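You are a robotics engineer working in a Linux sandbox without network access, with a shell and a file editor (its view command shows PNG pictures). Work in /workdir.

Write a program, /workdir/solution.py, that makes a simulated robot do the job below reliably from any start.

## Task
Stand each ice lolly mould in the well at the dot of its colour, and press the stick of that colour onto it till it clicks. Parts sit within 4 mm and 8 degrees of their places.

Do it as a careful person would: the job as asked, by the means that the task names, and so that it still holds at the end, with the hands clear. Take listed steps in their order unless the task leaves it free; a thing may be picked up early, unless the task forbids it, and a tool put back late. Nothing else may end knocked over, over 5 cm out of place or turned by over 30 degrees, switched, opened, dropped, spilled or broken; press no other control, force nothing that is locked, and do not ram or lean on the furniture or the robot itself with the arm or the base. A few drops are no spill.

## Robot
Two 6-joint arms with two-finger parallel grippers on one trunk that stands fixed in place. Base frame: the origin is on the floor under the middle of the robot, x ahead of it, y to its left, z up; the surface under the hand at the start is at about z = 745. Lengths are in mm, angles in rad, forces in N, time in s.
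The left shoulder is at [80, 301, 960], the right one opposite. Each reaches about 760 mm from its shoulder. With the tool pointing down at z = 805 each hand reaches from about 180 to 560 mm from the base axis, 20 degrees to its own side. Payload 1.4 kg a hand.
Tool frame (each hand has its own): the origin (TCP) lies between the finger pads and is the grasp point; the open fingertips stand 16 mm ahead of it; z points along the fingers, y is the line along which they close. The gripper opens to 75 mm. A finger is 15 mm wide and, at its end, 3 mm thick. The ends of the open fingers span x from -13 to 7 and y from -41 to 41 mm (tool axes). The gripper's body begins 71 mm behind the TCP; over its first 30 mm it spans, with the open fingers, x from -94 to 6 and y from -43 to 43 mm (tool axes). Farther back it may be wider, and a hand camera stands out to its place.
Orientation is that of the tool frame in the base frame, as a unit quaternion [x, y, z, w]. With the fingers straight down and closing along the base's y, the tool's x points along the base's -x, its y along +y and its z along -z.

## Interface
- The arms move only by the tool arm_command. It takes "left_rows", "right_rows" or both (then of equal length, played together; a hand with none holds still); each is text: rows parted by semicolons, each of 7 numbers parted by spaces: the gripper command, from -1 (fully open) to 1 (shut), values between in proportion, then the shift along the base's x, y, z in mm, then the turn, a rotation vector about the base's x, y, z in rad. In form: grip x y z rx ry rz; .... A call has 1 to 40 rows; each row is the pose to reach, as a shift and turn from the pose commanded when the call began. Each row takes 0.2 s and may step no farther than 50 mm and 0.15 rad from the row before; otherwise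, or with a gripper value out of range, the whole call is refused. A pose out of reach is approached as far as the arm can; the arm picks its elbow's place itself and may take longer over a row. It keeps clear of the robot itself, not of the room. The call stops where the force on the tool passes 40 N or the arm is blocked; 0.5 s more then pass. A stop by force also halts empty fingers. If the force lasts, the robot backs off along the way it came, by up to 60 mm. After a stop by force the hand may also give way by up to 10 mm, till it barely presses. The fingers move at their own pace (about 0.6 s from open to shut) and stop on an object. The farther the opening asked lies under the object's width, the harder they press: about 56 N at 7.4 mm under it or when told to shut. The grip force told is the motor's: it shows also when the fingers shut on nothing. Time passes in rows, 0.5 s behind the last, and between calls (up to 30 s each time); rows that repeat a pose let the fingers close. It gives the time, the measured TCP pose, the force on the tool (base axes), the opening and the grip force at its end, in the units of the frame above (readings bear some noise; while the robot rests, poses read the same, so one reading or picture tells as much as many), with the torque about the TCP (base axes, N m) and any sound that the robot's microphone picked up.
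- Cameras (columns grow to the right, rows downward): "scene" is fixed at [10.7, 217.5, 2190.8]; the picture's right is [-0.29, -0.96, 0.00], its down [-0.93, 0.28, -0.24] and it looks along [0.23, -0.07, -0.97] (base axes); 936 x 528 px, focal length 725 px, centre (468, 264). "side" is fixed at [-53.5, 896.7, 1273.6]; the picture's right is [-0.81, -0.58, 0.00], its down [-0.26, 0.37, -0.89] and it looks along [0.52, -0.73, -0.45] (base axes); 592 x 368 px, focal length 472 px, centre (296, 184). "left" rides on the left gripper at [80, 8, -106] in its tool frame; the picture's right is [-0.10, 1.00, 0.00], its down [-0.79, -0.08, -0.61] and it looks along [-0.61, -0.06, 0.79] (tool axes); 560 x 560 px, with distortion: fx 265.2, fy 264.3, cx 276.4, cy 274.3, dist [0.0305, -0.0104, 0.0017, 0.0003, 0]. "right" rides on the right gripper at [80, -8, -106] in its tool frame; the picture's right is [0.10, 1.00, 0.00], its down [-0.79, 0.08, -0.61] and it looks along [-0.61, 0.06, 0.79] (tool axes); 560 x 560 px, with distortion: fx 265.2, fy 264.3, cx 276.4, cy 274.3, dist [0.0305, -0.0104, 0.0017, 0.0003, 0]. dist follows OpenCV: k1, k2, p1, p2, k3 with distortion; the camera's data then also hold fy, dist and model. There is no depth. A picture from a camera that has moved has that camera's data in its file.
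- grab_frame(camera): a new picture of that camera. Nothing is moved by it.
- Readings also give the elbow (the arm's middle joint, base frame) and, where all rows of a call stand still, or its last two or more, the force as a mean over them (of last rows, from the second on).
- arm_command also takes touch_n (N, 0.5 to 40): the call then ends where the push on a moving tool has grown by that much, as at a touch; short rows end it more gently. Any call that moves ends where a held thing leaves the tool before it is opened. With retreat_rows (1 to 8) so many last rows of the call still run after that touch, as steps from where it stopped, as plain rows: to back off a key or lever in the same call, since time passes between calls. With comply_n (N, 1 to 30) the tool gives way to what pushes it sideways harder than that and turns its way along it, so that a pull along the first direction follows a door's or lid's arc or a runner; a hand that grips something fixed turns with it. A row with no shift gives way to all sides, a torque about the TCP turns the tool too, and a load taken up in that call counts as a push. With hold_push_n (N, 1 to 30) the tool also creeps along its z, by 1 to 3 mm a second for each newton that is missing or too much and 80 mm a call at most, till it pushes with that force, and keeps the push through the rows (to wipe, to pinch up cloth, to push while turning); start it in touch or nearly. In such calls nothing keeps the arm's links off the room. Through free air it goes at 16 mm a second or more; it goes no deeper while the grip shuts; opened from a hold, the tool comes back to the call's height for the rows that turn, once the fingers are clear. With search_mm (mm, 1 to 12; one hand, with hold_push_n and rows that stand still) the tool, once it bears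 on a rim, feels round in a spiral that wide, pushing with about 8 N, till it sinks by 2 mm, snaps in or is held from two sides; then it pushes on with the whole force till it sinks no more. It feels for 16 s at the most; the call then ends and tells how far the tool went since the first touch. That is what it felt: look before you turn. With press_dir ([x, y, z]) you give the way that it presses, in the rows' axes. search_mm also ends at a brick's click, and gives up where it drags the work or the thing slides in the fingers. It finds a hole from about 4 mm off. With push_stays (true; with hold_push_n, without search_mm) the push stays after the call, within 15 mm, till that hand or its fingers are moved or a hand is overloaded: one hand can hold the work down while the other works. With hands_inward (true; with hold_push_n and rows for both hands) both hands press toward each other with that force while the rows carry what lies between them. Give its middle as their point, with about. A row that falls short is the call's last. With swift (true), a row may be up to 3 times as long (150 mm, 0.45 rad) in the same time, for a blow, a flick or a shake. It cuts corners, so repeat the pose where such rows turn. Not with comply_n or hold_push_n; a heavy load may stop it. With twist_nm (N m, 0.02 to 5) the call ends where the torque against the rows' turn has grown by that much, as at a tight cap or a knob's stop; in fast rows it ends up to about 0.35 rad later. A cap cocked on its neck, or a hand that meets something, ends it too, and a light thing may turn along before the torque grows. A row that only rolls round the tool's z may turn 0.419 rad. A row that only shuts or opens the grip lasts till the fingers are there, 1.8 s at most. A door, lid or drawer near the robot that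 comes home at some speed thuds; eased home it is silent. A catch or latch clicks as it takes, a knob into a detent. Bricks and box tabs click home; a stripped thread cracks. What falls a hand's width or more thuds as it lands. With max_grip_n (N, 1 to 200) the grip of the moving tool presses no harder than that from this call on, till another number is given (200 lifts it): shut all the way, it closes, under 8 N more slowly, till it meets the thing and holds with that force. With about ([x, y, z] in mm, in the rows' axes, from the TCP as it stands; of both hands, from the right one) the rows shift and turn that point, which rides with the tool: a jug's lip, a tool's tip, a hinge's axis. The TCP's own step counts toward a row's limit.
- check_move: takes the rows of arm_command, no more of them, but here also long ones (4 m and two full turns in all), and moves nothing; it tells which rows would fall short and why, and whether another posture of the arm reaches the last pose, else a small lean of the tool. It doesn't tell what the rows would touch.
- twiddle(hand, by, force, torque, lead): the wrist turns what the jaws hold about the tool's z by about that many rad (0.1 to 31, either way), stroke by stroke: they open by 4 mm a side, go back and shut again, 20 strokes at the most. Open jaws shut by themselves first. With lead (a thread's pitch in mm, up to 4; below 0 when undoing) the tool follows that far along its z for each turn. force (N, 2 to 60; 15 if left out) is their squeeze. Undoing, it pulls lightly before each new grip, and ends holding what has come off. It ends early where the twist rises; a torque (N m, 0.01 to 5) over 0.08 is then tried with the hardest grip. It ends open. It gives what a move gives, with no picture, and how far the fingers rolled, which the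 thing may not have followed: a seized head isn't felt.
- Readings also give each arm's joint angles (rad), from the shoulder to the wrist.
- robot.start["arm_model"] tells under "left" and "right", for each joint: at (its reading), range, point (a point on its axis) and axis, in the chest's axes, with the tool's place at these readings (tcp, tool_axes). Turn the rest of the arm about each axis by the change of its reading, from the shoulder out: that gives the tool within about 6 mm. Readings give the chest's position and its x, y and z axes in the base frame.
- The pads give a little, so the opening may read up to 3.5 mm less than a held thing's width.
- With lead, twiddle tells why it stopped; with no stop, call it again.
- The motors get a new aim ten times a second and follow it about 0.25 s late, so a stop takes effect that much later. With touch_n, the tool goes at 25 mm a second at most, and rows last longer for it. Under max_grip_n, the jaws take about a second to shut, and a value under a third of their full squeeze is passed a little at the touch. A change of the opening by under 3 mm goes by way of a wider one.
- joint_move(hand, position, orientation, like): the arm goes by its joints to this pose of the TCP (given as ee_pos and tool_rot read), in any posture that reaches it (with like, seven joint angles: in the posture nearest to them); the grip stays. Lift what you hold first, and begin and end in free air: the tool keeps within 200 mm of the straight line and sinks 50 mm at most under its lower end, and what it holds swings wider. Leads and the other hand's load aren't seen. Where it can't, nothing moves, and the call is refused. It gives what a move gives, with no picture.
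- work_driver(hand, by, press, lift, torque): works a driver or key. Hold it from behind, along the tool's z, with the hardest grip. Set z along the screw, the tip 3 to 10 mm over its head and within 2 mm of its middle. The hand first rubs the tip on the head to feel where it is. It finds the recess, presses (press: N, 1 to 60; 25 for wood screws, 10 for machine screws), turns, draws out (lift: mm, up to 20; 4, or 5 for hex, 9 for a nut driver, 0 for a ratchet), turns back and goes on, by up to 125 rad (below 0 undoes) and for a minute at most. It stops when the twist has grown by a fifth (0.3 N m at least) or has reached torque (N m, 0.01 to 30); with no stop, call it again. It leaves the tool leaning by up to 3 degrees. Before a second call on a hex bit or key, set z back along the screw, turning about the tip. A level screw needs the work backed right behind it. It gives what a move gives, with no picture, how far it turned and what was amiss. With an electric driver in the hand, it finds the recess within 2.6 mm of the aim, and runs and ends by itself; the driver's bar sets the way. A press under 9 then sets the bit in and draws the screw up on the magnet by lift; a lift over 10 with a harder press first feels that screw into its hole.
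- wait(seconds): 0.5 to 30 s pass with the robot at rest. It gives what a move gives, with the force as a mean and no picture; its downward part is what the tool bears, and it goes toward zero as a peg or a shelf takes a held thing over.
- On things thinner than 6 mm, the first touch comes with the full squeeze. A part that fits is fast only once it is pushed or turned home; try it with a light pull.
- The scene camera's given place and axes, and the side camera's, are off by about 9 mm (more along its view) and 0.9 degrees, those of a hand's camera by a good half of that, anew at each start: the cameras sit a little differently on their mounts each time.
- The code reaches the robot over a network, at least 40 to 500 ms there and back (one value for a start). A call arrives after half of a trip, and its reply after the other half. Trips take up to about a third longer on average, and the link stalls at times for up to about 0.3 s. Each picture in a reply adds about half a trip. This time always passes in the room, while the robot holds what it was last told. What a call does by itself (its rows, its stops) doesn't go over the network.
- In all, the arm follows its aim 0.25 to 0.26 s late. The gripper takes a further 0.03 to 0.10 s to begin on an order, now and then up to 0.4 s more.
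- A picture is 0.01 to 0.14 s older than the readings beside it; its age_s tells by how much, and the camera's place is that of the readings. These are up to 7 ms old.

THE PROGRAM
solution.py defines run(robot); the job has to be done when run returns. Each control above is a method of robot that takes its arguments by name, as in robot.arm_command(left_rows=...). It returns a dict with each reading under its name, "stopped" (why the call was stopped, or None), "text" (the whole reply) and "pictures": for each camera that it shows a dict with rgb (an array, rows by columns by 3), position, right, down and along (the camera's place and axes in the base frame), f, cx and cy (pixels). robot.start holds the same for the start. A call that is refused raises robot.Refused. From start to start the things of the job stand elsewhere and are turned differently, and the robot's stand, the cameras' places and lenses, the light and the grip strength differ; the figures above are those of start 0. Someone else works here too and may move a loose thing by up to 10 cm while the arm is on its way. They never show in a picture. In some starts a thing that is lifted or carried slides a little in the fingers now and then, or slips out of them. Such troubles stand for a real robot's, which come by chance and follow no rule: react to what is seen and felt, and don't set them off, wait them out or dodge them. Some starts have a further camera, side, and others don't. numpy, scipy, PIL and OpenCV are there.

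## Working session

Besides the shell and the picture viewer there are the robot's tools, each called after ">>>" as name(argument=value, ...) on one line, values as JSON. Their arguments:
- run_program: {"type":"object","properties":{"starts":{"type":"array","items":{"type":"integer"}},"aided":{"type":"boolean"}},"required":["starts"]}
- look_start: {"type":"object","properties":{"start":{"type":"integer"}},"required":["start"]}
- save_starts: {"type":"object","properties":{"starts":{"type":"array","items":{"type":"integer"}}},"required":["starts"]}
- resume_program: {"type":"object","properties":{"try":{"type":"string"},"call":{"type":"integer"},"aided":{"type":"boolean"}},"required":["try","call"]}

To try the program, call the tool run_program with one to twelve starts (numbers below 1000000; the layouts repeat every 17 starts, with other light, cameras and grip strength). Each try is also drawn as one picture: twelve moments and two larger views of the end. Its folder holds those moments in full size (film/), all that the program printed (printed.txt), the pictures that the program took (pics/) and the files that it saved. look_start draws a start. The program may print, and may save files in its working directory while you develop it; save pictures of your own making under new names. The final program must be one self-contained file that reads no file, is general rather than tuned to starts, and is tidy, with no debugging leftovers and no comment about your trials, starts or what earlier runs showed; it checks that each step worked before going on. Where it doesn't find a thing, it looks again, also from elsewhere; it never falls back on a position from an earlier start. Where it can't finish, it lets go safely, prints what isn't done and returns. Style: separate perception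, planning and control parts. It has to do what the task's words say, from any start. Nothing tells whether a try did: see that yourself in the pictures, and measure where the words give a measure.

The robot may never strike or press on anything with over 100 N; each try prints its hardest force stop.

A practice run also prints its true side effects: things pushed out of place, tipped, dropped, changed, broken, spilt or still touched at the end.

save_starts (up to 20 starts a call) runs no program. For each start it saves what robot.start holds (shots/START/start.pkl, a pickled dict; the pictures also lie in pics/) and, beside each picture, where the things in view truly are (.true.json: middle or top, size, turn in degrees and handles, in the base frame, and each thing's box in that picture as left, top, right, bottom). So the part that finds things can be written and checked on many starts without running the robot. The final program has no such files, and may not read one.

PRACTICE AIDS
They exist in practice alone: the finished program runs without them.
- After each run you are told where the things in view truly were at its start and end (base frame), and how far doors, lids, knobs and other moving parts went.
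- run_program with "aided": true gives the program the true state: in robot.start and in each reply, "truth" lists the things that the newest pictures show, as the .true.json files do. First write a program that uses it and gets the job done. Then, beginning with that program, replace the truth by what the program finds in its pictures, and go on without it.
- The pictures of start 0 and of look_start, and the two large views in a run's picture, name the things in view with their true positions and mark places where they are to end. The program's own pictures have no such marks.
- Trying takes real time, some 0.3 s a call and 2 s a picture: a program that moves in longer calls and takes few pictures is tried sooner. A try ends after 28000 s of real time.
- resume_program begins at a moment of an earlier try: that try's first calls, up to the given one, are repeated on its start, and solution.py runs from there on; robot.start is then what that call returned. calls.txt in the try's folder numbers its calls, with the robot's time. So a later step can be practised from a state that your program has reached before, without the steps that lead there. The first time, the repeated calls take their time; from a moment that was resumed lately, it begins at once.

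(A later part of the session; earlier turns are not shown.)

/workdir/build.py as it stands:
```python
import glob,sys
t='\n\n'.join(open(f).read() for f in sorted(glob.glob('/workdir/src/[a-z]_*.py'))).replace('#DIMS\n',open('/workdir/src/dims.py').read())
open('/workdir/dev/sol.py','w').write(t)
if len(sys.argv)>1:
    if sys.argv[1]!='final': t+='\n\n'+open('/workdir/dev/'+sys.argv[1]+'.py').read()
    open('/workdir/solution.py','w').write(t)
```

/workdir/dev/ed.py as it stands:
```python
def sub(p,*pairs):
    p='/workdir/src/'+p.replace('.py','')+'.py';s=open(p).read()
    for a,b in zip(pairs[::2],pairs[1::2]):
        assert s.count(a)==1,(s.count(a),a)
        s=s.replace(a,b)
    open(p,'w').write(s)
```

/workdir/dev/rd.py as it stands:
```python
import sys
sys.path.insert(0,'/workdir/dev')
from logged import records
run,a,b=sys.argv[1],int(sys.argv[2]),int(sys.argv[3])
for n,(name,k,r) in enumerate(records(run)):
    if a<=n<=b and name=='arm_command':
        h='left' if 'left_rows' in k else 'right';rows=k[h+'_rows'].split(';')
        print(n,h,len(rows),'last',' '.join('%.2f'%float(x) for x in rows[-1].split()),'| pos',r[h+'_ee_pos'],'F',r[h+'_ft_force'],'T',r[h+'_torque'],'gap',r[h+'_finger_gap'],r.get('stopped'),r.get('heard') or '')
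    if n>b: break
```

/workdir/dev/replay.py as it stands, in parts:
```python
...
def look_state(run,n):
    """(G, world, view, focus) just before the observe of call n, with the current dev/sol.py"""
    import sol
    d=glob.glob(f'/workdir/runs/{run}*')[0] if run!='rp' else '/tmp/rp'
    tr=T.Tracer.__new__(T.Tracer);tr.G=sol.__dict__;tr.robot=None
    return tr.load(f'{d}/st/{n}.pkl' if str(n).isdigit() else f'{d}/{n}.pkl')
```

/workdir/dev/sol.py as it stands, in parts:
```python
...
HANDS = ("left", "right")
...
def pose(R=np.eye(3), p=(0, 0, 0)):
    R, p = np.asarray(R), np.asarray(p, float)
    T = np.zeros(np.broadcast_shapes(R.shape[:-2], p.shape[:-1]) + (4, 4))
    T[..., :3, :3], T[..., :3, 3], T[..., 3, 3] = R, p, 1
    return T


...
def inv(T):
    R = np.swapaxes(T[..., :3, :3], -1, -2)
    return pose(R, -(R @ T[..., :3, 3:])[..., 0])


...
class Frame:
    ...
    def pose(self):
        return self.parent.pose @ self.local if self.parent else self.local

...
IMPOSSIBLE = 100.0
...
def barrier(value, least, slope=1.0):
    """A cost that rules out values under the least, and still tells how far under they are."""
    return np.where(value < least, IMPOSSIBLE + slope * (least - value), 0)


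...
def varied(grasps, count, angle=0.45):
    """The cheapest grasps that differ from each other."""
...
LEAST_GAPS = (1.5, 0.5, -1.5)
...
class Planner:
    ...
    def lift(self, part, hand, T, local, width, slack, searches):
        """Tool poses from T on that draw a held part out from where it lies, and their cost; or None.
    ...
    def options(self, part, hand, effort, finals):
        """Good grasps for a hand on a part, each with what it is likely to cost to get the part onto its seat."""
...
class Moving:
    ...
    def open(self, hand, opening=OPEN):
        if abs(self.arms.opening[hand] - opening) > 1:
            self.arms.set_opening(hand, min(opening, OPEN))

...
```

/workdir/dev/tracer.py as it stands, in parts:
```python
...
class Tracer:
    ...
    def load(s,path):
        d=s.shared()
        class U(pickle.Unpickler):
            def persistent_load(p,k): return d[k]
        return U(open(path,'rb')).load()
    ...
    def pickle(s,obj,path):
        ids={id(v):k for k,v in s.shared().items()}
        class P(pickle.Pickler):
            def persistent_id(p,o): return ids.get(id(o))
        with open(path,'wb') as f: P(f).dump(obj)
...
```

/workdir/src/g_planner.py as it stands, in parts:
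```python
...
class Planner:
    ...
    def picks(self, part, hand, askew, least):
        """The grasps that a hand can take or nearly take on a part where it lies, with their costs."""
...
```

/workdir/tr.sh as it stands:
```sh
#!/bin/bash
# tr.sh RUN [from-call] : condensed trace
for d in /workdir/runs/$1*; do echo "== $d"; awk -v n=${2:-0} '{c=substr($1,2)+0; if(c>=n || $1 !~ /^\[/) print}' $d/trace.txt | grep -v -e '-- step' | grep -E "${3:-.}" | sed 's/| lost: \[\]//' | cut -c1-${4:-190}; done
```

```bash
cd /workdir; export OMP_NUM_THREADS=1 OPENBLAS_NUM_THREADS=1; ./tr.sh 024_start8 85 . 200 | head -45;  python3 dev/rd.py 024_start8 98 108 | cut -c1-200; ./tr.sh 024_start20 150 . 200 | head -50; python3 dev/rd.py 024_start20 183 192 | cut -c1-200
```

```text
== /workdir/runs/024_start8
[85 t222 r350]    glide F [-1.4  0.1  1.7] off [ 2.3 -0.2  0.4]
[88 t225 r355]   look left stand:True 0.6mm 0.1d; orange mould:True 0.5mm 1.4d 
[89 t225 r358]   look right stand:True 0.3mm 0.0d; orange mould:True 0.3mm 0.1d 
[89 t225 r358]   HOME orange mould [ 0.3 -0.   1.5] true [560.0, 220.0, 791.0] tilt 0
[89 t225 r362] PICK yellow mould left h0 ah2 mis2/-1 sp18 c1.0 total 1.0 least 1.5 tooltilt 18 at [564. 386. 785.] tilt 0 true [574.0, 372.0, 785.0] tilt 0
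[93 t241 r376]   look left yellow mould:True 1.3mm 0.2d 
[93 t241 r376]   adjusted h0 ah2 mis2/-1 sp18 c0.4
[95 t244 r380]   look left yellow mould:True 0.9mm 0.0d 
[100 t252 r387]   settle 2.0->2.6 in 4
[101 t254 r388]   took gap 25.4 of 27.0 F [-1.1 -0.4 -0.1]
[101 t254 r388]   lift 0.0
[103 t257 r395]   look left yellow mould:True 2.9mm 3.0d 
[103 t257 r395] SEAT yellow mould left tooltilt 18
[104 t261 r401] TROUBLE the yellow mould slipped out of the fingers
[104 t261 r401] SEARCH yellow mould
[105 t262 r403]   !! stopped in row 1 (left hand): the held thing left the tool; the commanded pose is now the measured one None
[105 t262 r403] TROUBLE the left arm was stopped: stopped in row 1 (left hand): the held thing left the tool; the commanded pose is now the measured one
[105 t262 r408] PICK green mould left h0 ah4 mis-1/-1 sp20 c1.0 total 1.0 least 1.5 tooltilt 20 at [463. 299. 781.] tilt 1 true [470.0, 292.0, 781.0] tilt 0
[108 t272 r417]   look left green mould:True 1.9mm 0.6d 
[108 t272 r418]   adjusted h0 ah3 mis-2/-1 sp20 c0.6
[110 t275 r423]   look left green mould:True 1.2mm 0.4d 
[111 t278 r425]   settle 1.7->1.7 in 0
[112 t280 r427]   took gap 25.2 of 27.0 F [-0.9  0.7  0.5]
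[112 t280 r427]   lift 0.0
[114 t282 r434]   look left green mould:True 1.4mm 2.6d 
[114 t282 r434] SEAT green mould left tooltilt 16
[115 t288 r442]   vantage right[ 550.3 -166.7  884.1]
[119 t297 r460]   look left stand:True 1.3mm 0.2d; green mould:True 0.9mm 0.3d; relerr [ 0.8 -0.7  0.3] 
[120 t297 r464]   look right stand:True 2.3mm 0.2d; green mould:True 2.2mm 0.4d; relerr [ 0.9 -0.6  0.2] 
[121 t301 r469]    glide F [-0.3  0.3  0.3] off [ 3.6 26.6  0.7]
[122 t301 r471]   look left stand:True 1.2mm 0.1d; green mould:True 2.5mm 0.5d; relerr [-0.2  0.7  0.8] 
[123 t301 r474]   look right stand:True 0.6mm 0.0d; green mould:True 3.1mm 0.2d; relerr [ 1.6  0.6 -1.4] 
[126 t307 r482]   settle 4.7->2.0 in 3
[127 t309 r485]    glide F [ 1.  -0.7  7.6] off [ 0.6 23.3  0.3]
[128 t310 r488]    glide F [-1.5  0.8  0. ] off [ 1.7 36.8  0.4]
[129 t310 r490]   look left stand:True 3.2mm 0.4d; green mould:True 1.3mm 0.8d; relerr [ 0.8 -0.9  0.4] 
[130 t310 r494]   look right stand:True 0.5mm 0.1d; green mould:True 0.6mm 0.4d; relerr [ 0.9 -0.8  0.7] 
[131 t313 r497]   settle 7.8->1.6 in 1
[132 t315 r500]    glide F [ 0.3  1.  -0.3] off [ 2.1 15.9  0.1]
[133 t317 r504]    glide F [ 0.1 -0.2  2.7] off [ 0.2 -0.2  0.3]
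[136 t321 r510]   look left stand:True 0.9mm 0.1d; green mould:True 1.5mm 2.4d 
[137 t321 r512]   look right stand:True 0.2mm 0.0d; green mould:True 0.5mm 0.4d 
[137 t321 r512]   HOME green mould [0.5 0.  2.2] true [555.0, 128.0, 791.0] tilt 0
[137 t321 r515] PICK blue mould left h0 ah4 mis-1/-0 sp17 c1.2 total 1.2 least 1.5 tooltilt 25 at [461. 426. 785.] tilt 0 true [472.0, 414.0, 785.0] tilt 0
98 left 3 last -0.20 -1.81 0.98 -2.92 0.02 0.01 -0.02 | pos [575.8, 372.9, 812.9] F [1.2, 0.5, -0.3] T [0.02, 0.02, 0.02] gap 45.5 None 
99 left 3 last -0.20 -2.01 -2.39 1.23 -0.03 0.01 0.00 | pos [573.5, 371.9, 811.5] F [0.8, -0.2, -0.3] T [0.02, -0.01, 0.0] gap 45.5 None 
100 left 3 last -0.20 2.69 0.55 -0.93 -0.00 -0.01 -0.01 | pos [574.6, 371.6, 811.6] F [0.4, -0.2, 0.2] T [0.03, 0.01, 0.06] gap 45.5 None 
101 left 1 last 1.00 0.00 0.00 0.00 0.00 0.00 0.00 | pos [575.0, 371.6, 811.4] F [-1.1, -0.4, -0.1] T [-0.02, 0.0, 0.03] gap 25.4 None 
102 left 10 last 1.00 0.31 -1.56 81.23 0.01 -0.01 0.00 | pos [573.5, 370.0, 880.6] F [-0.6, -0.3, -0.6] T [-0.01, 0.01, -0.01] gap 25.0 None 
104 left 13 last 1.00 -19.95 -196.78 1.94 0.04 0.08 -0.77 | pos [555.8, 171.7, 903.6] F [0.2, 0.4, 1.3] T [0.0, 0.0, 0.03] gap 0.0 None 
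105 left 20 last 1.00 -363.00 368.07 117.98 -0.03 0.10 1.08 | pos [553.9, 174.8, 900.9] F [-1.2, -1.0, 0.5] T [0.03, -0.04, 0.02] gap 0.0 stopped in row 1 (left hand): the held thing left the tool; th
106 left 19 last -0.25 -82.78 139.16 -38.26 0.07 -0.07 -1.48 | pos [471.9, 310.7, 861.9] F [1.5, 0.2, 0.1] T [0.03, 0.04, 0.01] gap 47.6 None 
== /workdir/runs/024_start20
[152 t375 r602]   look left stand:True 0.6mm 0.1d; blue mould:True 0.3mm 2.2d 
[153 t375 r604]   look right stand:True 0.2mm 0.0d; blue mould:True 0.5mm 0.4d 
[153 t375 r604]   HOME blue mould [0.3 0.6 2.2] true [393.0, 236.0, 791.0] tilt 0
[153 t375 r610] PICK red stick left h1 ah8 mis-7/-1 sp19 c4.3 total 4.8 least 1.5 tooltilt 26 at [448. -87. 804.] tilt 1 true [459.0, -84.0, 802.0] tilt 0
[156 t392 r626]   look left red stick:True 4.1mm 1.6d 
[156 t392 r627]   adjusted h1 ah8 mis-7/-1 sp19 c1.8
[158 t395 r630]   look left red stick:True 0.5mm 0.5d 
[159 t397 r632]   settle 5.3->1.9 in 1
[161 t400 r635]   look left red stick:True 0.4mm 0.3d 
[165 t406 r641]   settle 6.7->6.5 in 4
[166 t409 r642] TROUBLE the fingers don't get round the red stick
[166 t409 r642] SEARCH red stick
[169 t417 r650]   look scene  
[170 t417 r652]   look side  
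[170 t417 r653]   vantage right[ 307.3 -189.5  878.5]
[172 t424 r658]   look right red stick:True 2.6mm 4.3d 
[172 t424 r659]   vantage right[287.5  10.9 841.8]
[174 t430 r665]   look right red stick:True 3.5mm 4.1d 
[174 t430 r666]   found red stick 1.19 at [451. -90. 802.] tilt 1 true [459.0, -84.0, 802.0] tilt 0
[174 t430 r672] PICK yellow stick right h5 ah5 mis-0/1 sp15 c5.9 total 6.4 least 1.5 tooltilt 20 at [ 402. -116.  767.] tilt 107 true [412.0, -110.0, 766.0] tilt 106
[176 t442 r681]   look right yellow stick:True 1.1mm 0.3d 
[176 t442 r682]   adjusted h5 ah5 mis-0/1 sp15 c0.9
[178 t445 r685]   look right yellow stick:True 0.7mm 0.2d 
[181 t450 r689]   settle 4.3->1.9 in 3
[183 t452 r692]   look right yellow stick:True 1.1mm 0.2d 
[183 t452 r692]   settle 1.1->1.1 in 0
[184 t454 r694]   took gap 11.2 of 11.9 F [-0.5 -0.1  1.5]
[185 t454 r696]   look right yellow stick:True 1.0mm 1.1d 
[185 t454 r696]   lift 0.5
[186 t463 r707]   !! stopped in row 33 (right hand): the held thing left the tool; the commanded pose is now the measured one None
[188 t467 r709] TROUBLE the yellow stick slipped out of the fingers
[188 t467 r709] SEARCH yellow stick
[191 t473 r716]   look scene  
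[192 t473 r718]   look side  
[192 t473 r720]   vantage right[ 256.3 -168.7  913.3]
[195 t482 r725]   look right yellow stick:True 4.2mm 18.7d 
[195 t482 r727]   vantage left[347.6  79.3 817.4]
[200 t496 r736]   look left yellow stick:True 2.4mm 1.9d 
[200 t496 r738]   found yellow stick 1.23 at [ 356. -109.  758.] tilt 80 true [366.0, -102.0, 758.0] tilt 80
[200 t496 r742] PICK green stick right h5 ah6 mis1/-0 sp14 c6.0 total 6.0 least 1.5 tooltilt 53 at [569. 112. 761.] tilt 106 true [575.0, 119.0, 762.0] tilt 106
[204 t519 r760]   look right green stick:True 0.7mm 0.2d 
[204 t519 r760]   adjusted h5 ah6 mis1/-0 sp14 c1.4
[206 t522 r764]   look right green stick:True 0.6mm 0.1d 
[209 t527 r768]   settle 5.9->2.9 in 3
[211 t529 r771]   look right green stick:True 0.4mm 0.1d 
[212 t532 r773]   settle 3.4->1.4 in 1
[213 t533 r774]   took gap 11.1 of 11.9 F [1.  0.8 1.6]
[214 t533 r776]   look right green stick:True 1.9mm 0.9d 
[214 t533 r776]   lift 0.0
184 right 1 last 1.00 0.00 0.00 0.00 0.00 0.00 0.00 | pos [380.7, -102.8, 786.3] F [-0.5, -0.1, 1.5] T [-0.02, -0.02, 0.01] gap 11.2 None 
186 right 39 last 1.00 -39.90 9.36 96.46 -0.18 -0.21 0.64 | pos [353.2, -91.8, 845.2] F [-0.1, 0.6, 1.1] T [-0.01, 0.02, 0.02] gap 0.2 stopped in row 33 (right hand): the held thing left the tool; the
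187 right 1 last 0.27 0.00 0.00 0.00 0.00 0.00 0.00 | pos [352.6, -91.6, 844.7] F [-0.1, -0.3, 1.3] T [0.0, -0.02, 0.0] gap 27.1 None 
188 right 8 last 0.27 -24.64 -6.62 52.60 0.01 -0.01 0.00 | pos [324.9, -101.3, 886.9] F [0.1, -0.2, -0.8] T [0.02, -0.02, 0.01] gap 27.1 None 
189 right 23 last 0.27 -130.09 -448.16 119.84 0.29 0.23 -1.86 | pos [197.4, -547.2, 1007.0] F [0.1, 0.6, -0.9] T [-0.02, -0.02, -0.03] gap 27.1 None 
```

```bash
cd /workdir; export OMP_NUM_THREADS=1 OPENBLAS_NUM_THREADS=1; ./tr.sh 024_start8 160 . 200 | head -42; grep -n "TABLE\|WALL_X\|SHELF\|UNSEEN" src/a_geometry.py src/b_shapes.py | head -20; ./tr.sh 024_start8 0 'SHIFT|shifted|EAS|eas|PICK.*stick|END' 200;  ./tr.sh 024_start14 0 'SHIFT|shifted|EAS|eas|PICK.*stick|END|lies' 200
```

```text
== /workdir/runs/024_start8
[160 t376 r593]    glide F [ 1.2 -0.4  0.5] off [ 3.2 12.7  0.5]
[161 t377 r596]    glide F [ 0.6 -0.6  2.5] off [ 1.4 -0.3  0.1]
[164 t381 r602]   look left stand:True 1.4mm 0.2d; blue mould:True 1.3mm 1.4d 
[165 t381 r604]   look right stand:True 0.3mm 0.1d; blue mould:True 0.3mm 0.1d 
[165 t381 r604]   HOME blue mould [0.2 0.3 1.5] true [553.0, 82.0, 791.0] tilt 0
[165 t381 r604] SEARCH yellow mould
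[169 t397 r618]   look scene  
[170 t397 r620]   look side  
[170 t397 r620]   vantage left[476.6 254.6 939.3]
[173 t404 r627]   look left yellow mould:True 1.8mm 2.3d 
[173 t404 r627]   vantage left[349.3 145.6 799.1]
[175 t410 r635]   look left yellow mould:True 1.5mm 2.6d 
[175 t410 r635]   found yellow mould 1.23 at [490. 262. 757.] tilt 88 true [497.0, 250.0, 757.0] tilt 88
[175 t410 r637] EASING yellow mould
[175 t410 r638]   easing False
[175 t410 r638] PICK yellow mould left h1 ah12 mis-7/-2 sp18 c12.2 total 12.4 least 1.5 tooltilt 9 at [490. 262. 757.] tilt 88 true [497.0, 250.0, 757.0] tilt 88
[178 t424 r653]   look left yellow mould:True 2.8mm 4.1d 
[178 t424 r653]   adjusted None
[178 t424 r653] TROUBLE the yellow mould lies otherwise than planned for
[178 t424 r655] PICK yellow mould left h3 ah12 mis8/-1 sp17 c13.9 total 14.5 least 1.5 tooltilt 8 at [490. 261. 756.] tilt 92 true [497.0, 250.0, 757.0] tilt 88
[181 t436 r667]   look left yellow mould:True 1.7mm 3.4d 
[181 t436 r668]   adjusted h3 ah12 mis10/0 sp17 c4.4
[183 t438 r671]   look left yellow mould:True 1.0mm 0.5d 
[184 t440 r672]   settle 4.6->1.4 in 1
[186 t442 r676]   look left yellow mould:True 0.3mm 0.2d 
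[186 t442 r676]   settle 1.3->1.3 in 0
[187 t445 r678]   took gap 36.7 of 37.0 F [-1.7 -0.2 -1.5]
[188 t445 r680]   look left yellow mould:True 0.9mm 10.2d 
[188 t445 r680]   lift 0.6
[190 t449 r686]   look left yellow mould:True 0.2mm 0.7d 
[190 t449 r686]   vantage right[291.8 205.5 851.8]
[192 t457 r697]   look right stand:True 3.9mm 0.6d 
[192 t457 r697]   lies_flat stand True
[192 t457 r698] LAY yellow mould at [395.4 145.4 755.7]
[195 t470 r714]   look left yellow mould:True 0.3mm 0.3d 
[199 t476 r722]   look left yellow mould:True 0.8mm 0.6d 
[199 t476 r725] PICK yellow mould left h1 ah10 mis0/-1 sp21 c7.0 total 7.0 least 1.5 tooltilt 37 at [369. 120. 756.] tilt 87 true [373.0, 113.0, 757.0] tilt 88
[202 t489 r735]   look left yellow mould:True 3.2mm 0.5d 
[202 t489 r736]   adjusted h1 ah11 mis1/-2 sp21 c1.7
[204 t491 r739]   look left yellow mould:True 0.7mm 0.4d 
[205 t493 r740]   settle 4.1->1.4 in 1
src/a_geometry.py:26:TABLE_Z = 745.0
src/a_geometry.py:78:    return shift(T[0, 3], T[1, 3], TABLE_Z) @ turn(2, np.arctan2(T[1, 0], T[0, 0]))
src/b_shapes.py:235:SHELF_SHAPE = solid(40.0, Block(box((0, 160), (-450, 450), (700, 870))))
src/b_shapes.py:236:UNSEEN_SHAPE = solid(40.0, Block(box((170, 860), (-750, 750), (700, 860))), Block(box((620, 860), (-750, 750), (700, 1020))))
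src/b_shapes.py:237:WALL_X = 860.0
== /workdir/runs/024_start8
[38 t119 r196] PICK red mould left h0 ah4 mis-0/-0 sp18 c1.1 total 1.3 least 1.5 tooltilt 30 at [639. 426. 785.] tilt 0 true [649.0, 409.0, 785.0] tilt 0
[64 t171 r272] PICK orange mould left h0 ah2 mis0/0 sp18 c0.9 total 0.9 least 1.5 tooltilt 19 at [498. 506. 786.] tilt 2 true [511.0, 493.0, 785.0] tilt 0
[89 t225 r362] PICK yellow mould left h0 ah2 mis2/-1 sp18 c1.0 total 1.0 least 1.5 tooltilt 18 at [564. 386. 785.] tilt 0 true [574.0, 372.0, 785.0] tilt 0
[105 t262 r403]   !! stopped in row 1 (left hand): the held thing left the tool; the commanded pose is now the measured one None
[105 t262 r403] TROUBLE the left arm was stopped: stopped in row 1 (left hand): the held thing left the tool; the commanded pose is now the measured one
[105 t262 r408] PICK green mould left h0 ah4 mis-1/-1 sp20 c1.0 total 1.0 least 1.5 tooltilt 20 at [463. 299. 781.] tilt 1 true [470.0, 292.0, 781.0] tilt 0
[137 t321 r515] PICK blue mould left h0 ah4 mis-1/-0 sp17 c1.2 total 1.2 least 1.5 tooltilt 25 at [461. 426. 785.] tilt 0 true [472.0, 414.0, 785.0] tilt 0
[175 t410 r637] EASING yellow mould
[175 t410 r638]   easing False
[175 t410 r638] PICK yellow mould left h1 ah12 mis-7/-2 sp18 c12.2 total 12.4 least 1.5 tooltilt 9 at [490. 262. 757.] tilt 88 true [497.0, 250.0, 757.0] tilt 88
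[178 t424 r655] PICK yellow mould left h3 ah12 mis8/-1 sp17 c13.9 total 14.5 least 1.5 tooltilt 8 at [490. 261. 756.] tilt 92 true [497.0, 250.0, 757.0] tilt 88
[199 t476 r725] PICK yellow mould left h1 ah10 mis0/-1 sp21 c7.0 total 7.0 least 1.5 tooltilt 37 at [369. 120. 756.] tilt 87 true [373.0, 113.0, 757.0] tilt 88
[250 t590 r922] PICK red stick right h5 ah2 mis1/-0 sp16 c6.0 total 6.0 least 1.5 tooltilt 0 at [ 365. -155.  763.] tilt 106 true [363.0, -162.0, 762.0] tilt 106
[298 t691 r1068] PICK orange stick right h5 ah12 mis-6/5 sp13 c7.5 total 7.7 least 1.5 tooltilt 34 at [ 648. -137.  763.] tilt 93 true [645.0, -153.0, 764.0] tilt 91
[349 t789 r1200] PICK yellow stick right h5 ah3 mis0/1 sp16 c6.0 total 6.0 least 1.5 tooltilt 3 at [ 409. -274.  762.] tilt 107 true [403.0, -281.0, 762.0] tilt 106
[398 t886 r1345] PICK green stick right h4 ah6 mis-4/-1 sp15 c7.0 total 7.3 least 1.5 tooltilt 65 at [467.  -4. 767.] tilt 108 true [467.0, -15.0, 768.0] tilt 107
[443 t986 r1508] EASING blue stick
[443 t986 r1511]   easing True
[443 t986 r1511] SHIFT RACK right c0.9 from [563.5 -61.3] to [ 390. -120.] turn 0 load ['blue stick']
[454 t1025 r1545]   shifted [ 390.3 -120.7  745. ]
[465 t1049 r1575] PICK blue stick right h5 ah4 mis-2/-1 sp14 c7.0 total 7.5 least 1.5 tooltilt 6 at [ 467. -104.  766.] tilt 106 true [465.0, -115.0, 766.0] tilt 106
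[528 t1187 r1745] SHIFT RACK right c1.0 from [ 390.4 -121.9] to [562.1 -62.1] turn 0 load []
[543 t1223 r1776]   shifted [556.  -62.9 745. ]
[552 t1244 r1800] END cpu 151 rss 448 []
== /workdir/runs/024_start14
[22 t48 r130] PICK red mould left h0 ah2 mis1/-1 sp18 c0.8 total 0.8 least 1.5 tooltilt 21 at [551. 529. 785.] tilt 0 true [547.0, 523.0, 785.0] tilt 0
[68 t154 r270] PICK orange mould left h0 ah7 mis-3/-1 sp16 c1.0 total 1.0 least 1.5 tooltilt 11 at [473. 514. 786.] tilt 0 true [470.0, 508.0, 785.0] tilt 0
[91 t194 r342] PICK yellow mould left h0 ah6 mis13/-3 sp23 c1.7 total 1.9 least 1.5 tooltilt 21 at [600. 450. 784.] tilt 0 true [596.0, 444.0, 785.0] tilt 0
[118 t246 r435] PICK green mould left h0 ah9 mis0/1 sp17 c1.0 total 1.0 least 1.5 tooltilt 17 at [400. 343. 781.] tilt 0 true [396.0, 339.0, 781.0] tilt 0
[145 t299 r523] PICK blue mould left h0 ah8 mis0/-1 sp19 c1.1 total 1.1 least 1.5 tooltilt 23 at [461. 425. 785.] tilt 0 true [457.0, 420.0, 785.0] tilt 0
[173 t350 r607] PICK red stick left h0 ah5 mis3/0 sp16 c0.9 total 1.0 least 1.5 tooltilt 16 at [469. -22. 802.] tilt 1 true [461.0, -25.0, 802.0] tilt 0
[206 t410 r708] PICK yellow stick right h5 ah3 mis0/0 sp15 c5.7 total 5.7 least 1.5 tooltilt 3 at [ 416. -278.  766.] tilt 108 true [407.0, -282.0, 762.0] tilt 106
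[254 t495 r839] PICK green stick right h5 ah6 mis0/3 sp15 c6.4 total 6.5 least 1.5 tooltilt 35 at [398.  38. 762.] tilt 105 true [391.0, 35.0, 762.0] tilt 106
[305 t590 r999] EASING orange stick
[305 t590 r1045]   easing False
[305 t590 r1045] PICK orange stick right h2 ah12 mis-1/10 sp16 c12.0 total 12.7 least 1.5 tooltilt 14 at [536. -83. 766.] tilt 105 true [527.0, -87.0, 766.0] tilt 106
[324 t661 r1107]   lies_flat rack True
[360 t729 r1213] EASING blue stick
[360 t729 r1217]   easing True
[360 t729 r1217] SHIFT RACK right c0.7 from [517.6 -21.6] to [390. -80.] turn 0 load []
[372 t762 r1244]   shifted [392.7 -83.3 745. ]
[376 t769 r1256] PICK blue stick right h5 ah7 mis-9/4 sp23 c7.4 total 7.4 least 1.5 tooltilt 32 at [637. -44. 761.] tilt 107 true [632.0, -48.0, 762.0] tilt 106
[434 t877 r1425] SHIFT RACK right c0.7 from [390.2 -85.9] to [519.  -20.8] turn 0 load []
[446 t904 r1453]   shifted [515.1 -24.4 745. ]
[455 t921 r1473] END cpu 178 rss 448 []
```

View /workdir/runs/024_start8/film.png

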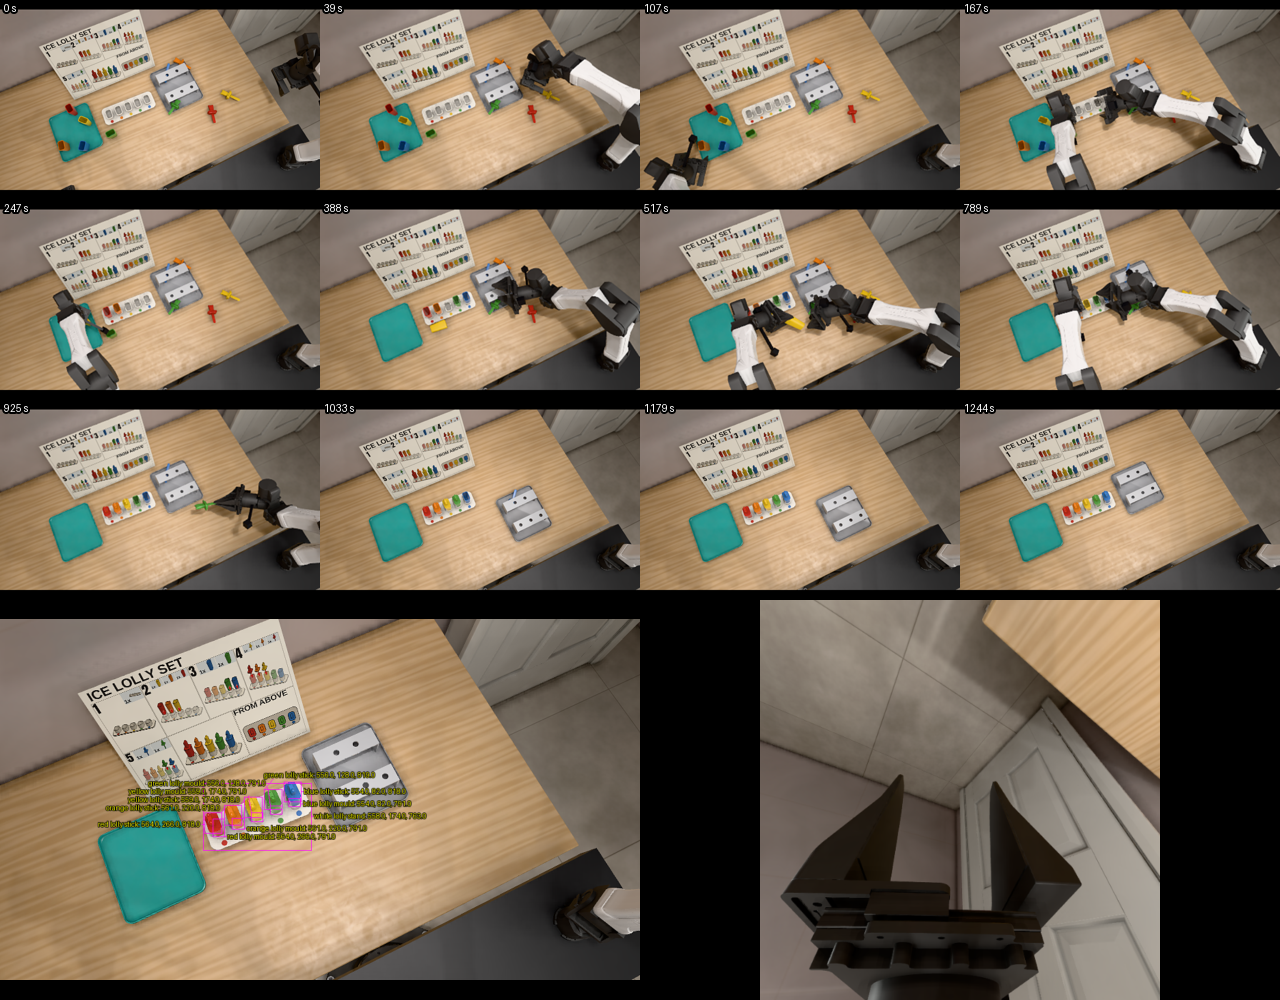

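```bash
cd /workdir; export OMP_NUM_THREADS=1 OPENBLAS_NUM_THREADS=1; cat dev/t42.py dev/rend.py | head -80; ./tr.sh 024_start12 322 . 160 | head -24; rm -f v/a.png; python3 ovz.py 024_start12 $(./tr.sh 024_start12 323 'look.*yellow stick' | head -8 | grep '^\[' | sed 's/^\[\([0-9]*\).*/\1:ys/')
```

```text
"""hard sticks: pick cost as is / rack moved"""
from t12 import *
def best(P,t,efforts=(0,1)):
    for e in efforts:
        p=P.fetch(t,e,True)
        if p: return f"{'!'*e}{p.hand[0]}{desc(p.grasp).replace(' ','')}:{p.cost:.1f}"
    return '-'
def alone(lay,c):
    w=mkworld(lay);t=[s for s in w.sticks.values() if s.colour[0]==c][0]
    for p in w.parts:
        if p is not t: f,l=w.seat(p);p.reset(l,spread(1,1),f)
    return w,Planner(w),t
if __name__=='__main__':
  for a in sys.argv[1:]:
    w,P,t=alone(int(a[:-1]),a[-1]);T0=time.time();o=[a,best(P,t),'|']
    R=w.rack.pose
    if np.abs((inv(R)@t.pose)[:2,3]).max()<112:
        t.attach(w.rack)
        for yaw in (0,45,90,135,180,-135,-90,-45):
            w.rack.local=pose(p=(380,-200,745))@turn(2,rad(yaw))@pose(R[:3,:3]);o.append(best(P,t))
    else:
        w.rack.found=False;o.append(best(P,t,(0,1,2)))
    print(*o,f'{time.time()-T0:.0f}s',flush=True)
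from viz import *
COL={'red':(220,30,30),'orange':(255,130,0),'yellow':(240,220,0),'green':(40,170,40),'blue':(40,100,255),None:(200,200,200)}
def render(items,C,scale=1.5,size=(400,400)):
    """items (shape,T,rgb); C camera pose (x right,y down,z along), orthographic zbuffer"""
    W,H=size;zb=np.full((H,W),1e9,np.float32);im=np.full((H,W,3),(120,95,60),np.uint8)
    for sh,T,col in items:
        M=inv(C)@T
        for b in sh.blocks:
            for tri in b.triangles:
                P=carry(M,tri);n=np.cross(P[1]-P[0],P[2]-P[0])
                if abs(n[2])<1e-6: continue
                q=P[:,:2]*scale+(W/2,H/2);lo=np.maximum(q.min(0).astype(int),0);hi=np.minimum(q.max(0).astype(int)+2,(W,H))
                if (hi<=lo).any(): continue
                m=np.zeros((hi[1]-lo[1],hi[0]-lo[0]),np.uint8);cv2.fillConvexPoly(m,((q-lo)*16).astype(np.int32),1,8,4)
                X,Y=np.meshgrid((np.arange(lo[0],hi[0])-W/2)/scale,(np.arange(lo[1],hi[1])-H/2)/scale)
                Z=np.clip(P[0,2]-(n[0]*(X-P[0,0])+n[1]*(Y-P[0,1]))/n[2],P[:,2].min(),P[:,2].max())
                sub=zb[lo[1]:hi[1],lo[0]:hi[0]];k=(m>0)&(Z<sub);sub[k]=Z[k]
                n=unit(n)*np.sign(-n[2]);im[lo[1]:hi[1],lo[0]:hi[0]][k]=np.array(col)*(0.55+0.45*max(0,n@unit(np.array([-.3,-.4,-.85]))))
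    return im
def cam(at,yaw=0,tilt=0): return tool_pose(at,rad(yaw),rad(tilt))@turn(2,-np.pi/2)
def scene(w,deck=True):
    it=[]
    for t in w.fixtures+w.parts:
        if not t.found: continue
        if t.kind=='rack' and not deck:
            class S: blocks=[b for b in t.shape.blocks if b.centre[2]<55]
            it.append((S,t.pose,(170,170,190)))
        else: it.append((t.shape,t.pose,COL[t.colour] if t.kind!='tray' else (0,150,140)))
    return it
def grip(h,T,gap): return [(s,U,(70,70,70)) for s,U,_ in gripper_bodies(h,T,gap)]
== /workdir/runs/024_start12
[322 t623 r1036]   look right blue mould:True 0.3mm 0.3d; blue stick:True 0.3mm 0.4d 
[322 t623 r1036]   HOME blue stick [ 0.2 -0.1  0.7] true [521.0, 83.0, 818.0] tilt 0
[322 t623 r1049] EASING yellow stick
[322 t623 r1084]   easing False
[322 t623 r1084] SEARCH yellow stick
[326 t668 r1112]   look scene  
[327 t668 r1114]   look side  
[327 t668 r1114]   vantage right[ 555.5 -230.6  929. ]
[330 t678 r1122]   look right yellow stick:True 4.7mm 4.4d 
[330 t678 r1123]   vantage right[298.6 -35.4 849.1]
[333 t689 r1131]   look right yellow stick:True 0.9mm 2.8d 
[333 t689 r1133]   found yellow stick 1.23 at [ 489. -124.  765.] tilt 106 true [495.0, -111.0, 766.0] tilt 106
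[333 t689 r1145] SEARCH yellow stick
[335 t708 r1157]   look scene  
[336 t708 r1158]   look side  
[336 t708 r1159]   vantage right[ 523.2 -205.3  950.3]
[339 t718 r1167]   look right yellow stick:True 1.7mm 4.0d 
[339 t718 r1168]   vantage right[256.9 -90.9 825.8]
[341 t725 r1175]   look right yellow stick:True 2.2mm 2.4d 
[341 t725 r1176]   found yellow stick 1.21 at [ 489. -123.  765.] tilt 105 true [495.0, -111.0, 766.0] tilt 106
[341 t725 r1189] EASING yellow stick
[341 t725 r1222]   easing False
[341 t725 r1222] SEARCH yellow stick
```

View /workdir/v/a.png

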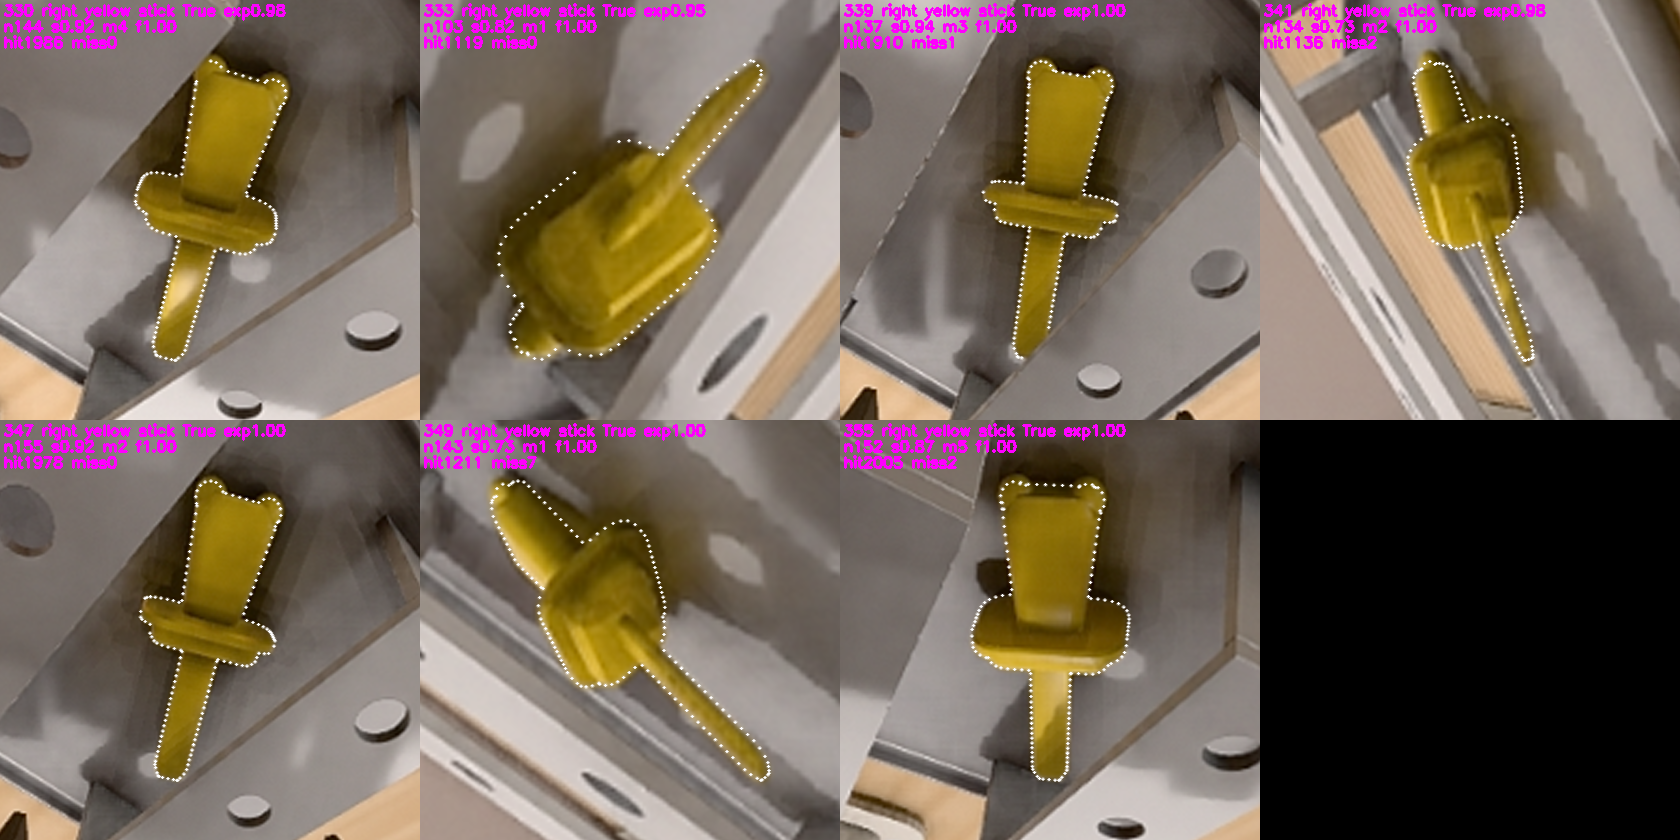

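```bash
cd /workdir/dev; export OMP_NUM_THREADS=1 OPENBLAS_NUM_THREADS=1; head -30 t12.py; cat > t48.py <<'E'
import sys,time,numpy as np,sol,pickle
from sol import *
from replay import look_state
np.set_printoptions(precision=1,suppress=True,linewidth=200)
def desc(g):
    q=g['genes'];return 'h%d ah%.0f mis%.0f/%.0f sp%.0f c%.1f'%(g['hold'],q[7],np.degrees(q[8]),np.degrees(q[9]),g['opening']-g['width'],g['cost'])
if __name__=='__main__':
  S=pickle.load(open('state12.pkl','rb'));print('true',(inv(S['grey tray'] if 'grey tray' in S else S['rack'])@S['yellow stick'])[:3,2:].T)
  for n in (333,341,349):
    job=look_state('024_start12',f'ck{n}');w,P=job.world,job.planner;t=w.sticks['yellow']
    print(n,(inv(w.rack.pose)@t.pose)[:3,2:].T,w.rack.pose[:3,3],w.rack.sure)
    for e in (0,1,2):
        o=[(h,g) for h in HANDS for g in varied(P.options(t,h,e,None),3,0.3)];o.sort(key=lambda x:x[1]['cost'])
        for h,g in o[:3]:
            l=P.lift(t,h,t.pose@g['pose'],inv(g['pose']),g['width'],0.5-LEAST_GAPS[e],3) if g['cost']<100 else None
            print('  ',e,h,desc(g),l and round(l[1],1))
E
python3 t48.py
```

```text
from viz import *
def mkworld(lay):
    S=pickle.load(open(f'/workdir/dev/state{lay}.pkl','rb'));w=World();w.surveyed=True;w.dots=np.eye(5)
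    for h in HANDS: w.tools[h].read(PARKED[h],75)
    for t in w.fixtures+w.parts: t.reset(S[str(t)],spread(1,1));t.found=t.sure=True
    return w
def desc(g):
    q=g['genes'];return 'h%d m%.0f'%(g['hold'],np.degrees(np.hypot(q[8],q[9])))
def simulate(w,P,t,p,aside=False):
    s=''
    for rep in range(3):
        h,g=p.hand,p.grasp;s+=f'{h[0]} {desc(g)} c{p.cost:.0f}';T=shift(z=74)@t.pose@g['pose']
        for k in range(4):
            w.tools[h].read(inverse(h,T)[0],g['width']-1);t.reset(inv(g['held']),spread(1,1),w.tools[h]);m=P.onward(t,h,aside);w.tools[h].read(PARKED[h],75)
            if m is None: return s+' STUCK'
            if isinstance(m,Seating): return s+f' S{m.cost:.0f}'
            if isinstance(m,Laying): t.reset(m.place,spread(1,1));s+=f' L{m.place[:2,3].round()} ';break
            h,g=OTHER[h],m.grasp;T=m.meeting@g['held'];s+=f' H{m.cost:.0f}'
        if aside: return s
        p=P.fetch(t)
        if not p: return s+' NONE'
    return s+' LOOP'
if __name__=='__main__':
  for lay in map(int,sys.argv[1:]):
    w=mkworld(lay);P=Planner(w);out=[];T0=time.time()
    for m in w.moulds.values():
        for t in P.in_the_way(m):
            p=P.fetch(t,0,True) or P.fetch(t,1,True);out.append(f'aside {t} '+(simulate(w,P,t,p,True) if p else 'NONE'))
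    for group in (w.moulds,w.sticks):
        todo=list(group.values())
true [[ 0.8  0.4 -0.3]
 [20.2 -9.5 18.3]]
333 [[  0.8   0.5  -0.3]
 [ 19.6 -12.2  18.2]] [ 505.5 -111.7  744.4] True
   0 right h5 ah8 mis-0/1 sp15 c407.2 None
   0 right h5 ah7 mis-0/2 sp17 c407.2 None
   0 right h5 ah10 mis1/-2 sp9 c407.3 None
   1 right h5 ah0 mis1/1 sp11 c407.3 None
   1 right h5 ah4 mis-4/-3 sp22 c407.5 None
   1 left h5 ah5 mis-1/1 sp10 c407.5 None
   2 right h5 ah3 mis1/-13 sp10 c113.9 None
   2 right h5 ah3 mis2/2 sp8 c407.3 None
   2 right h2 ah9 mis-2/-4 sp8 c407.9 None
341 [[  0.8   0.5  -0.3]
 [ 18.7 -11.9  18. ]] [ 505.4 -111.7  744.4] True
   0 right h5 ah8 mis4/-2 sp22 c407.2 None
   0 right h5 ah3 mis0/-1 sp19 c407.4 None
   0 right h1 ah6 mis-2/0 sp16 c407.4 None
   1 right h5 ah3 mis-2/-5 sp12 c407.3 None
   1 right h5 ah0 mis3/2 sp22 c407.4 None
   1 right h5 ah6 mis0/-4 sp17 c407.4 None
   2 right h5 ah7 mis-1/-10 sp7 c238.6 None
   2 right h5 ah0 mis-2/-0 sp14 c407.4 None
   2 right h5 ah5 mis1/1 sp9 c407.4 None
349 [[  0.8   0.5  -0.3]
 [ 19.9 -11.7  18.6]] [ 505.3 -111.8  744.4] True
   0 right h5 ah8 mis2/0 sp12 c407.0 None
   0 right h5 ah6 mis3/3 sp12 c407.2 None
   0 right h5 ah10 mis4/-1 sp8 c407.3 None
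   1 right h5 ah7 mis-1/-7 sp12 c406.0 None
   1 right h5 ah1 mis-2/-1 sp7 c407.1 None
   1 right h5 ah5 mis3/-0 sp22 c407.4 None
   2 right h5 ah6 mis1/4 sp7 c244.4 None
   2 right h5 ah2 mis2/2 sp21 c407.4 None
   2 right h1 ah5 mis-3/-2 sp7 c407.8 None
```

```bash
cd /workdir/dev; export OMP_NUM_THREADS=1 OPENBLAS_NUM_THREADS=1; cp ../src/g_planner.py /tmp/g_planner_before.py; python3 - <<'E'
from ed import sub
sub('g_planner','''            alive = (gap > least - 3) & (room > 0)
''','''            alive = (gap > least - 3) & (room > 0)
            gap[~alive] -= 1
''','''barrier(np.where(room > 0, gap, np.minimum(gap, -4)), least) +''','''barrier(gap, least, 2) +''',
'''            near = costs < 1.06 * IMPOSSIBLE''','''            near = costs < 1.14 * IMPOSSIBLE''',
'''picks = picks[picks["cost"] < 1.03 * IMPOSSIBLE]''','''picks = picks[picks["cost"] < 1.06 * IMPOSSIBLE]''')
E
cd ..; python3 build.py; cd dev; time python3 t48.py
```

```text
true [[ 0.8  0.4 -0.3]
 [20.2 -9.5 18.3]]
333 [[  0.8   0.5  -0.3]
 [ 19.6 -12.2  18.2]] [ 505.5 -111.7  744.4] True
   0 right h5 ah7 mis4/-3 sp24 c106.9 None
   0 right h5 ah6 mis9/10 sp18 c107.4 None
   0 right h5 ah6 mis12/-18 sp20 c107.7 None
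   1 right h6 ah10 mis14/-3 sp27 c7.8 1.6
   1 right h5 ah3 mis-8/2 sp22 c106.5 None
   1 right h5 ah6 mis-5/-4 sp16 c106.7 None
   2 right h6 ah11 mis7/-11 sp12 c6.5 1.3
   2 right h5 ah6 mis7/4 sp21 c106.4 None
   2 right h5 ah7 mis-8/4 sp20 c106.6 None
341 [[  0.8   0.5  -0.3]
 [ 18.7 -11.9  18. ]] [ 505.4 -111.7  744.4] True
   0 right h5 ah6 mis5/-4 sp25 c106.7 None
   0 right h5 ah2 mis0/1 sp16 c106.7 None
   0 right h5 ah9 mis-8/4 sp19 c106.9 None
   1 right h6 ah11 mis14/-7 sp14 c7.0 1.5
   1 right h5 ah8 mis-6/8 sp23 c106.6 None
   1 right h5 ah5 mis9/-6 sp23 c106.7 None
   2 right h6 ah8 mis12/-6 sp32 c7.8 1.6
   2 right h5 ah4 mis-7/-4 sp17 c106.4 None
   2 right h5 ah0 mis0/-1 sp20 c106.6 None
349 [[  0.8   0.5  -0.3]
 [ 19.9 -11.7  18.6]] [ 505.3 -111.8  744.4] True
   0 right h5 ah9 mis-8/6 sp17 c106.8 None
   0 right h5 ah11 mis-1/0 sp12 c107.0 None
   0 right h5 ah8 mis5/-0 sp20 c107.1 None
   1 right h5 ah1 mis-7/-3 sp16 c106.6 None
   1 right h5 ah7 mis-3/10 sp22 c106.7 None
   1 right h5 ah5 mis-8/9 sp21 c106.7 None
   2 right h6 ah11 mis15/-2 sp18 c7.4 1.5
   2 right h5 ah0 mis-6/-1 sp20 c106.4 None
   2 right h5 ah9 mis-9/2 sp23 c106.7 None
real	0m53.673s
user	0m53.306s
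sys	0m0.180s
```

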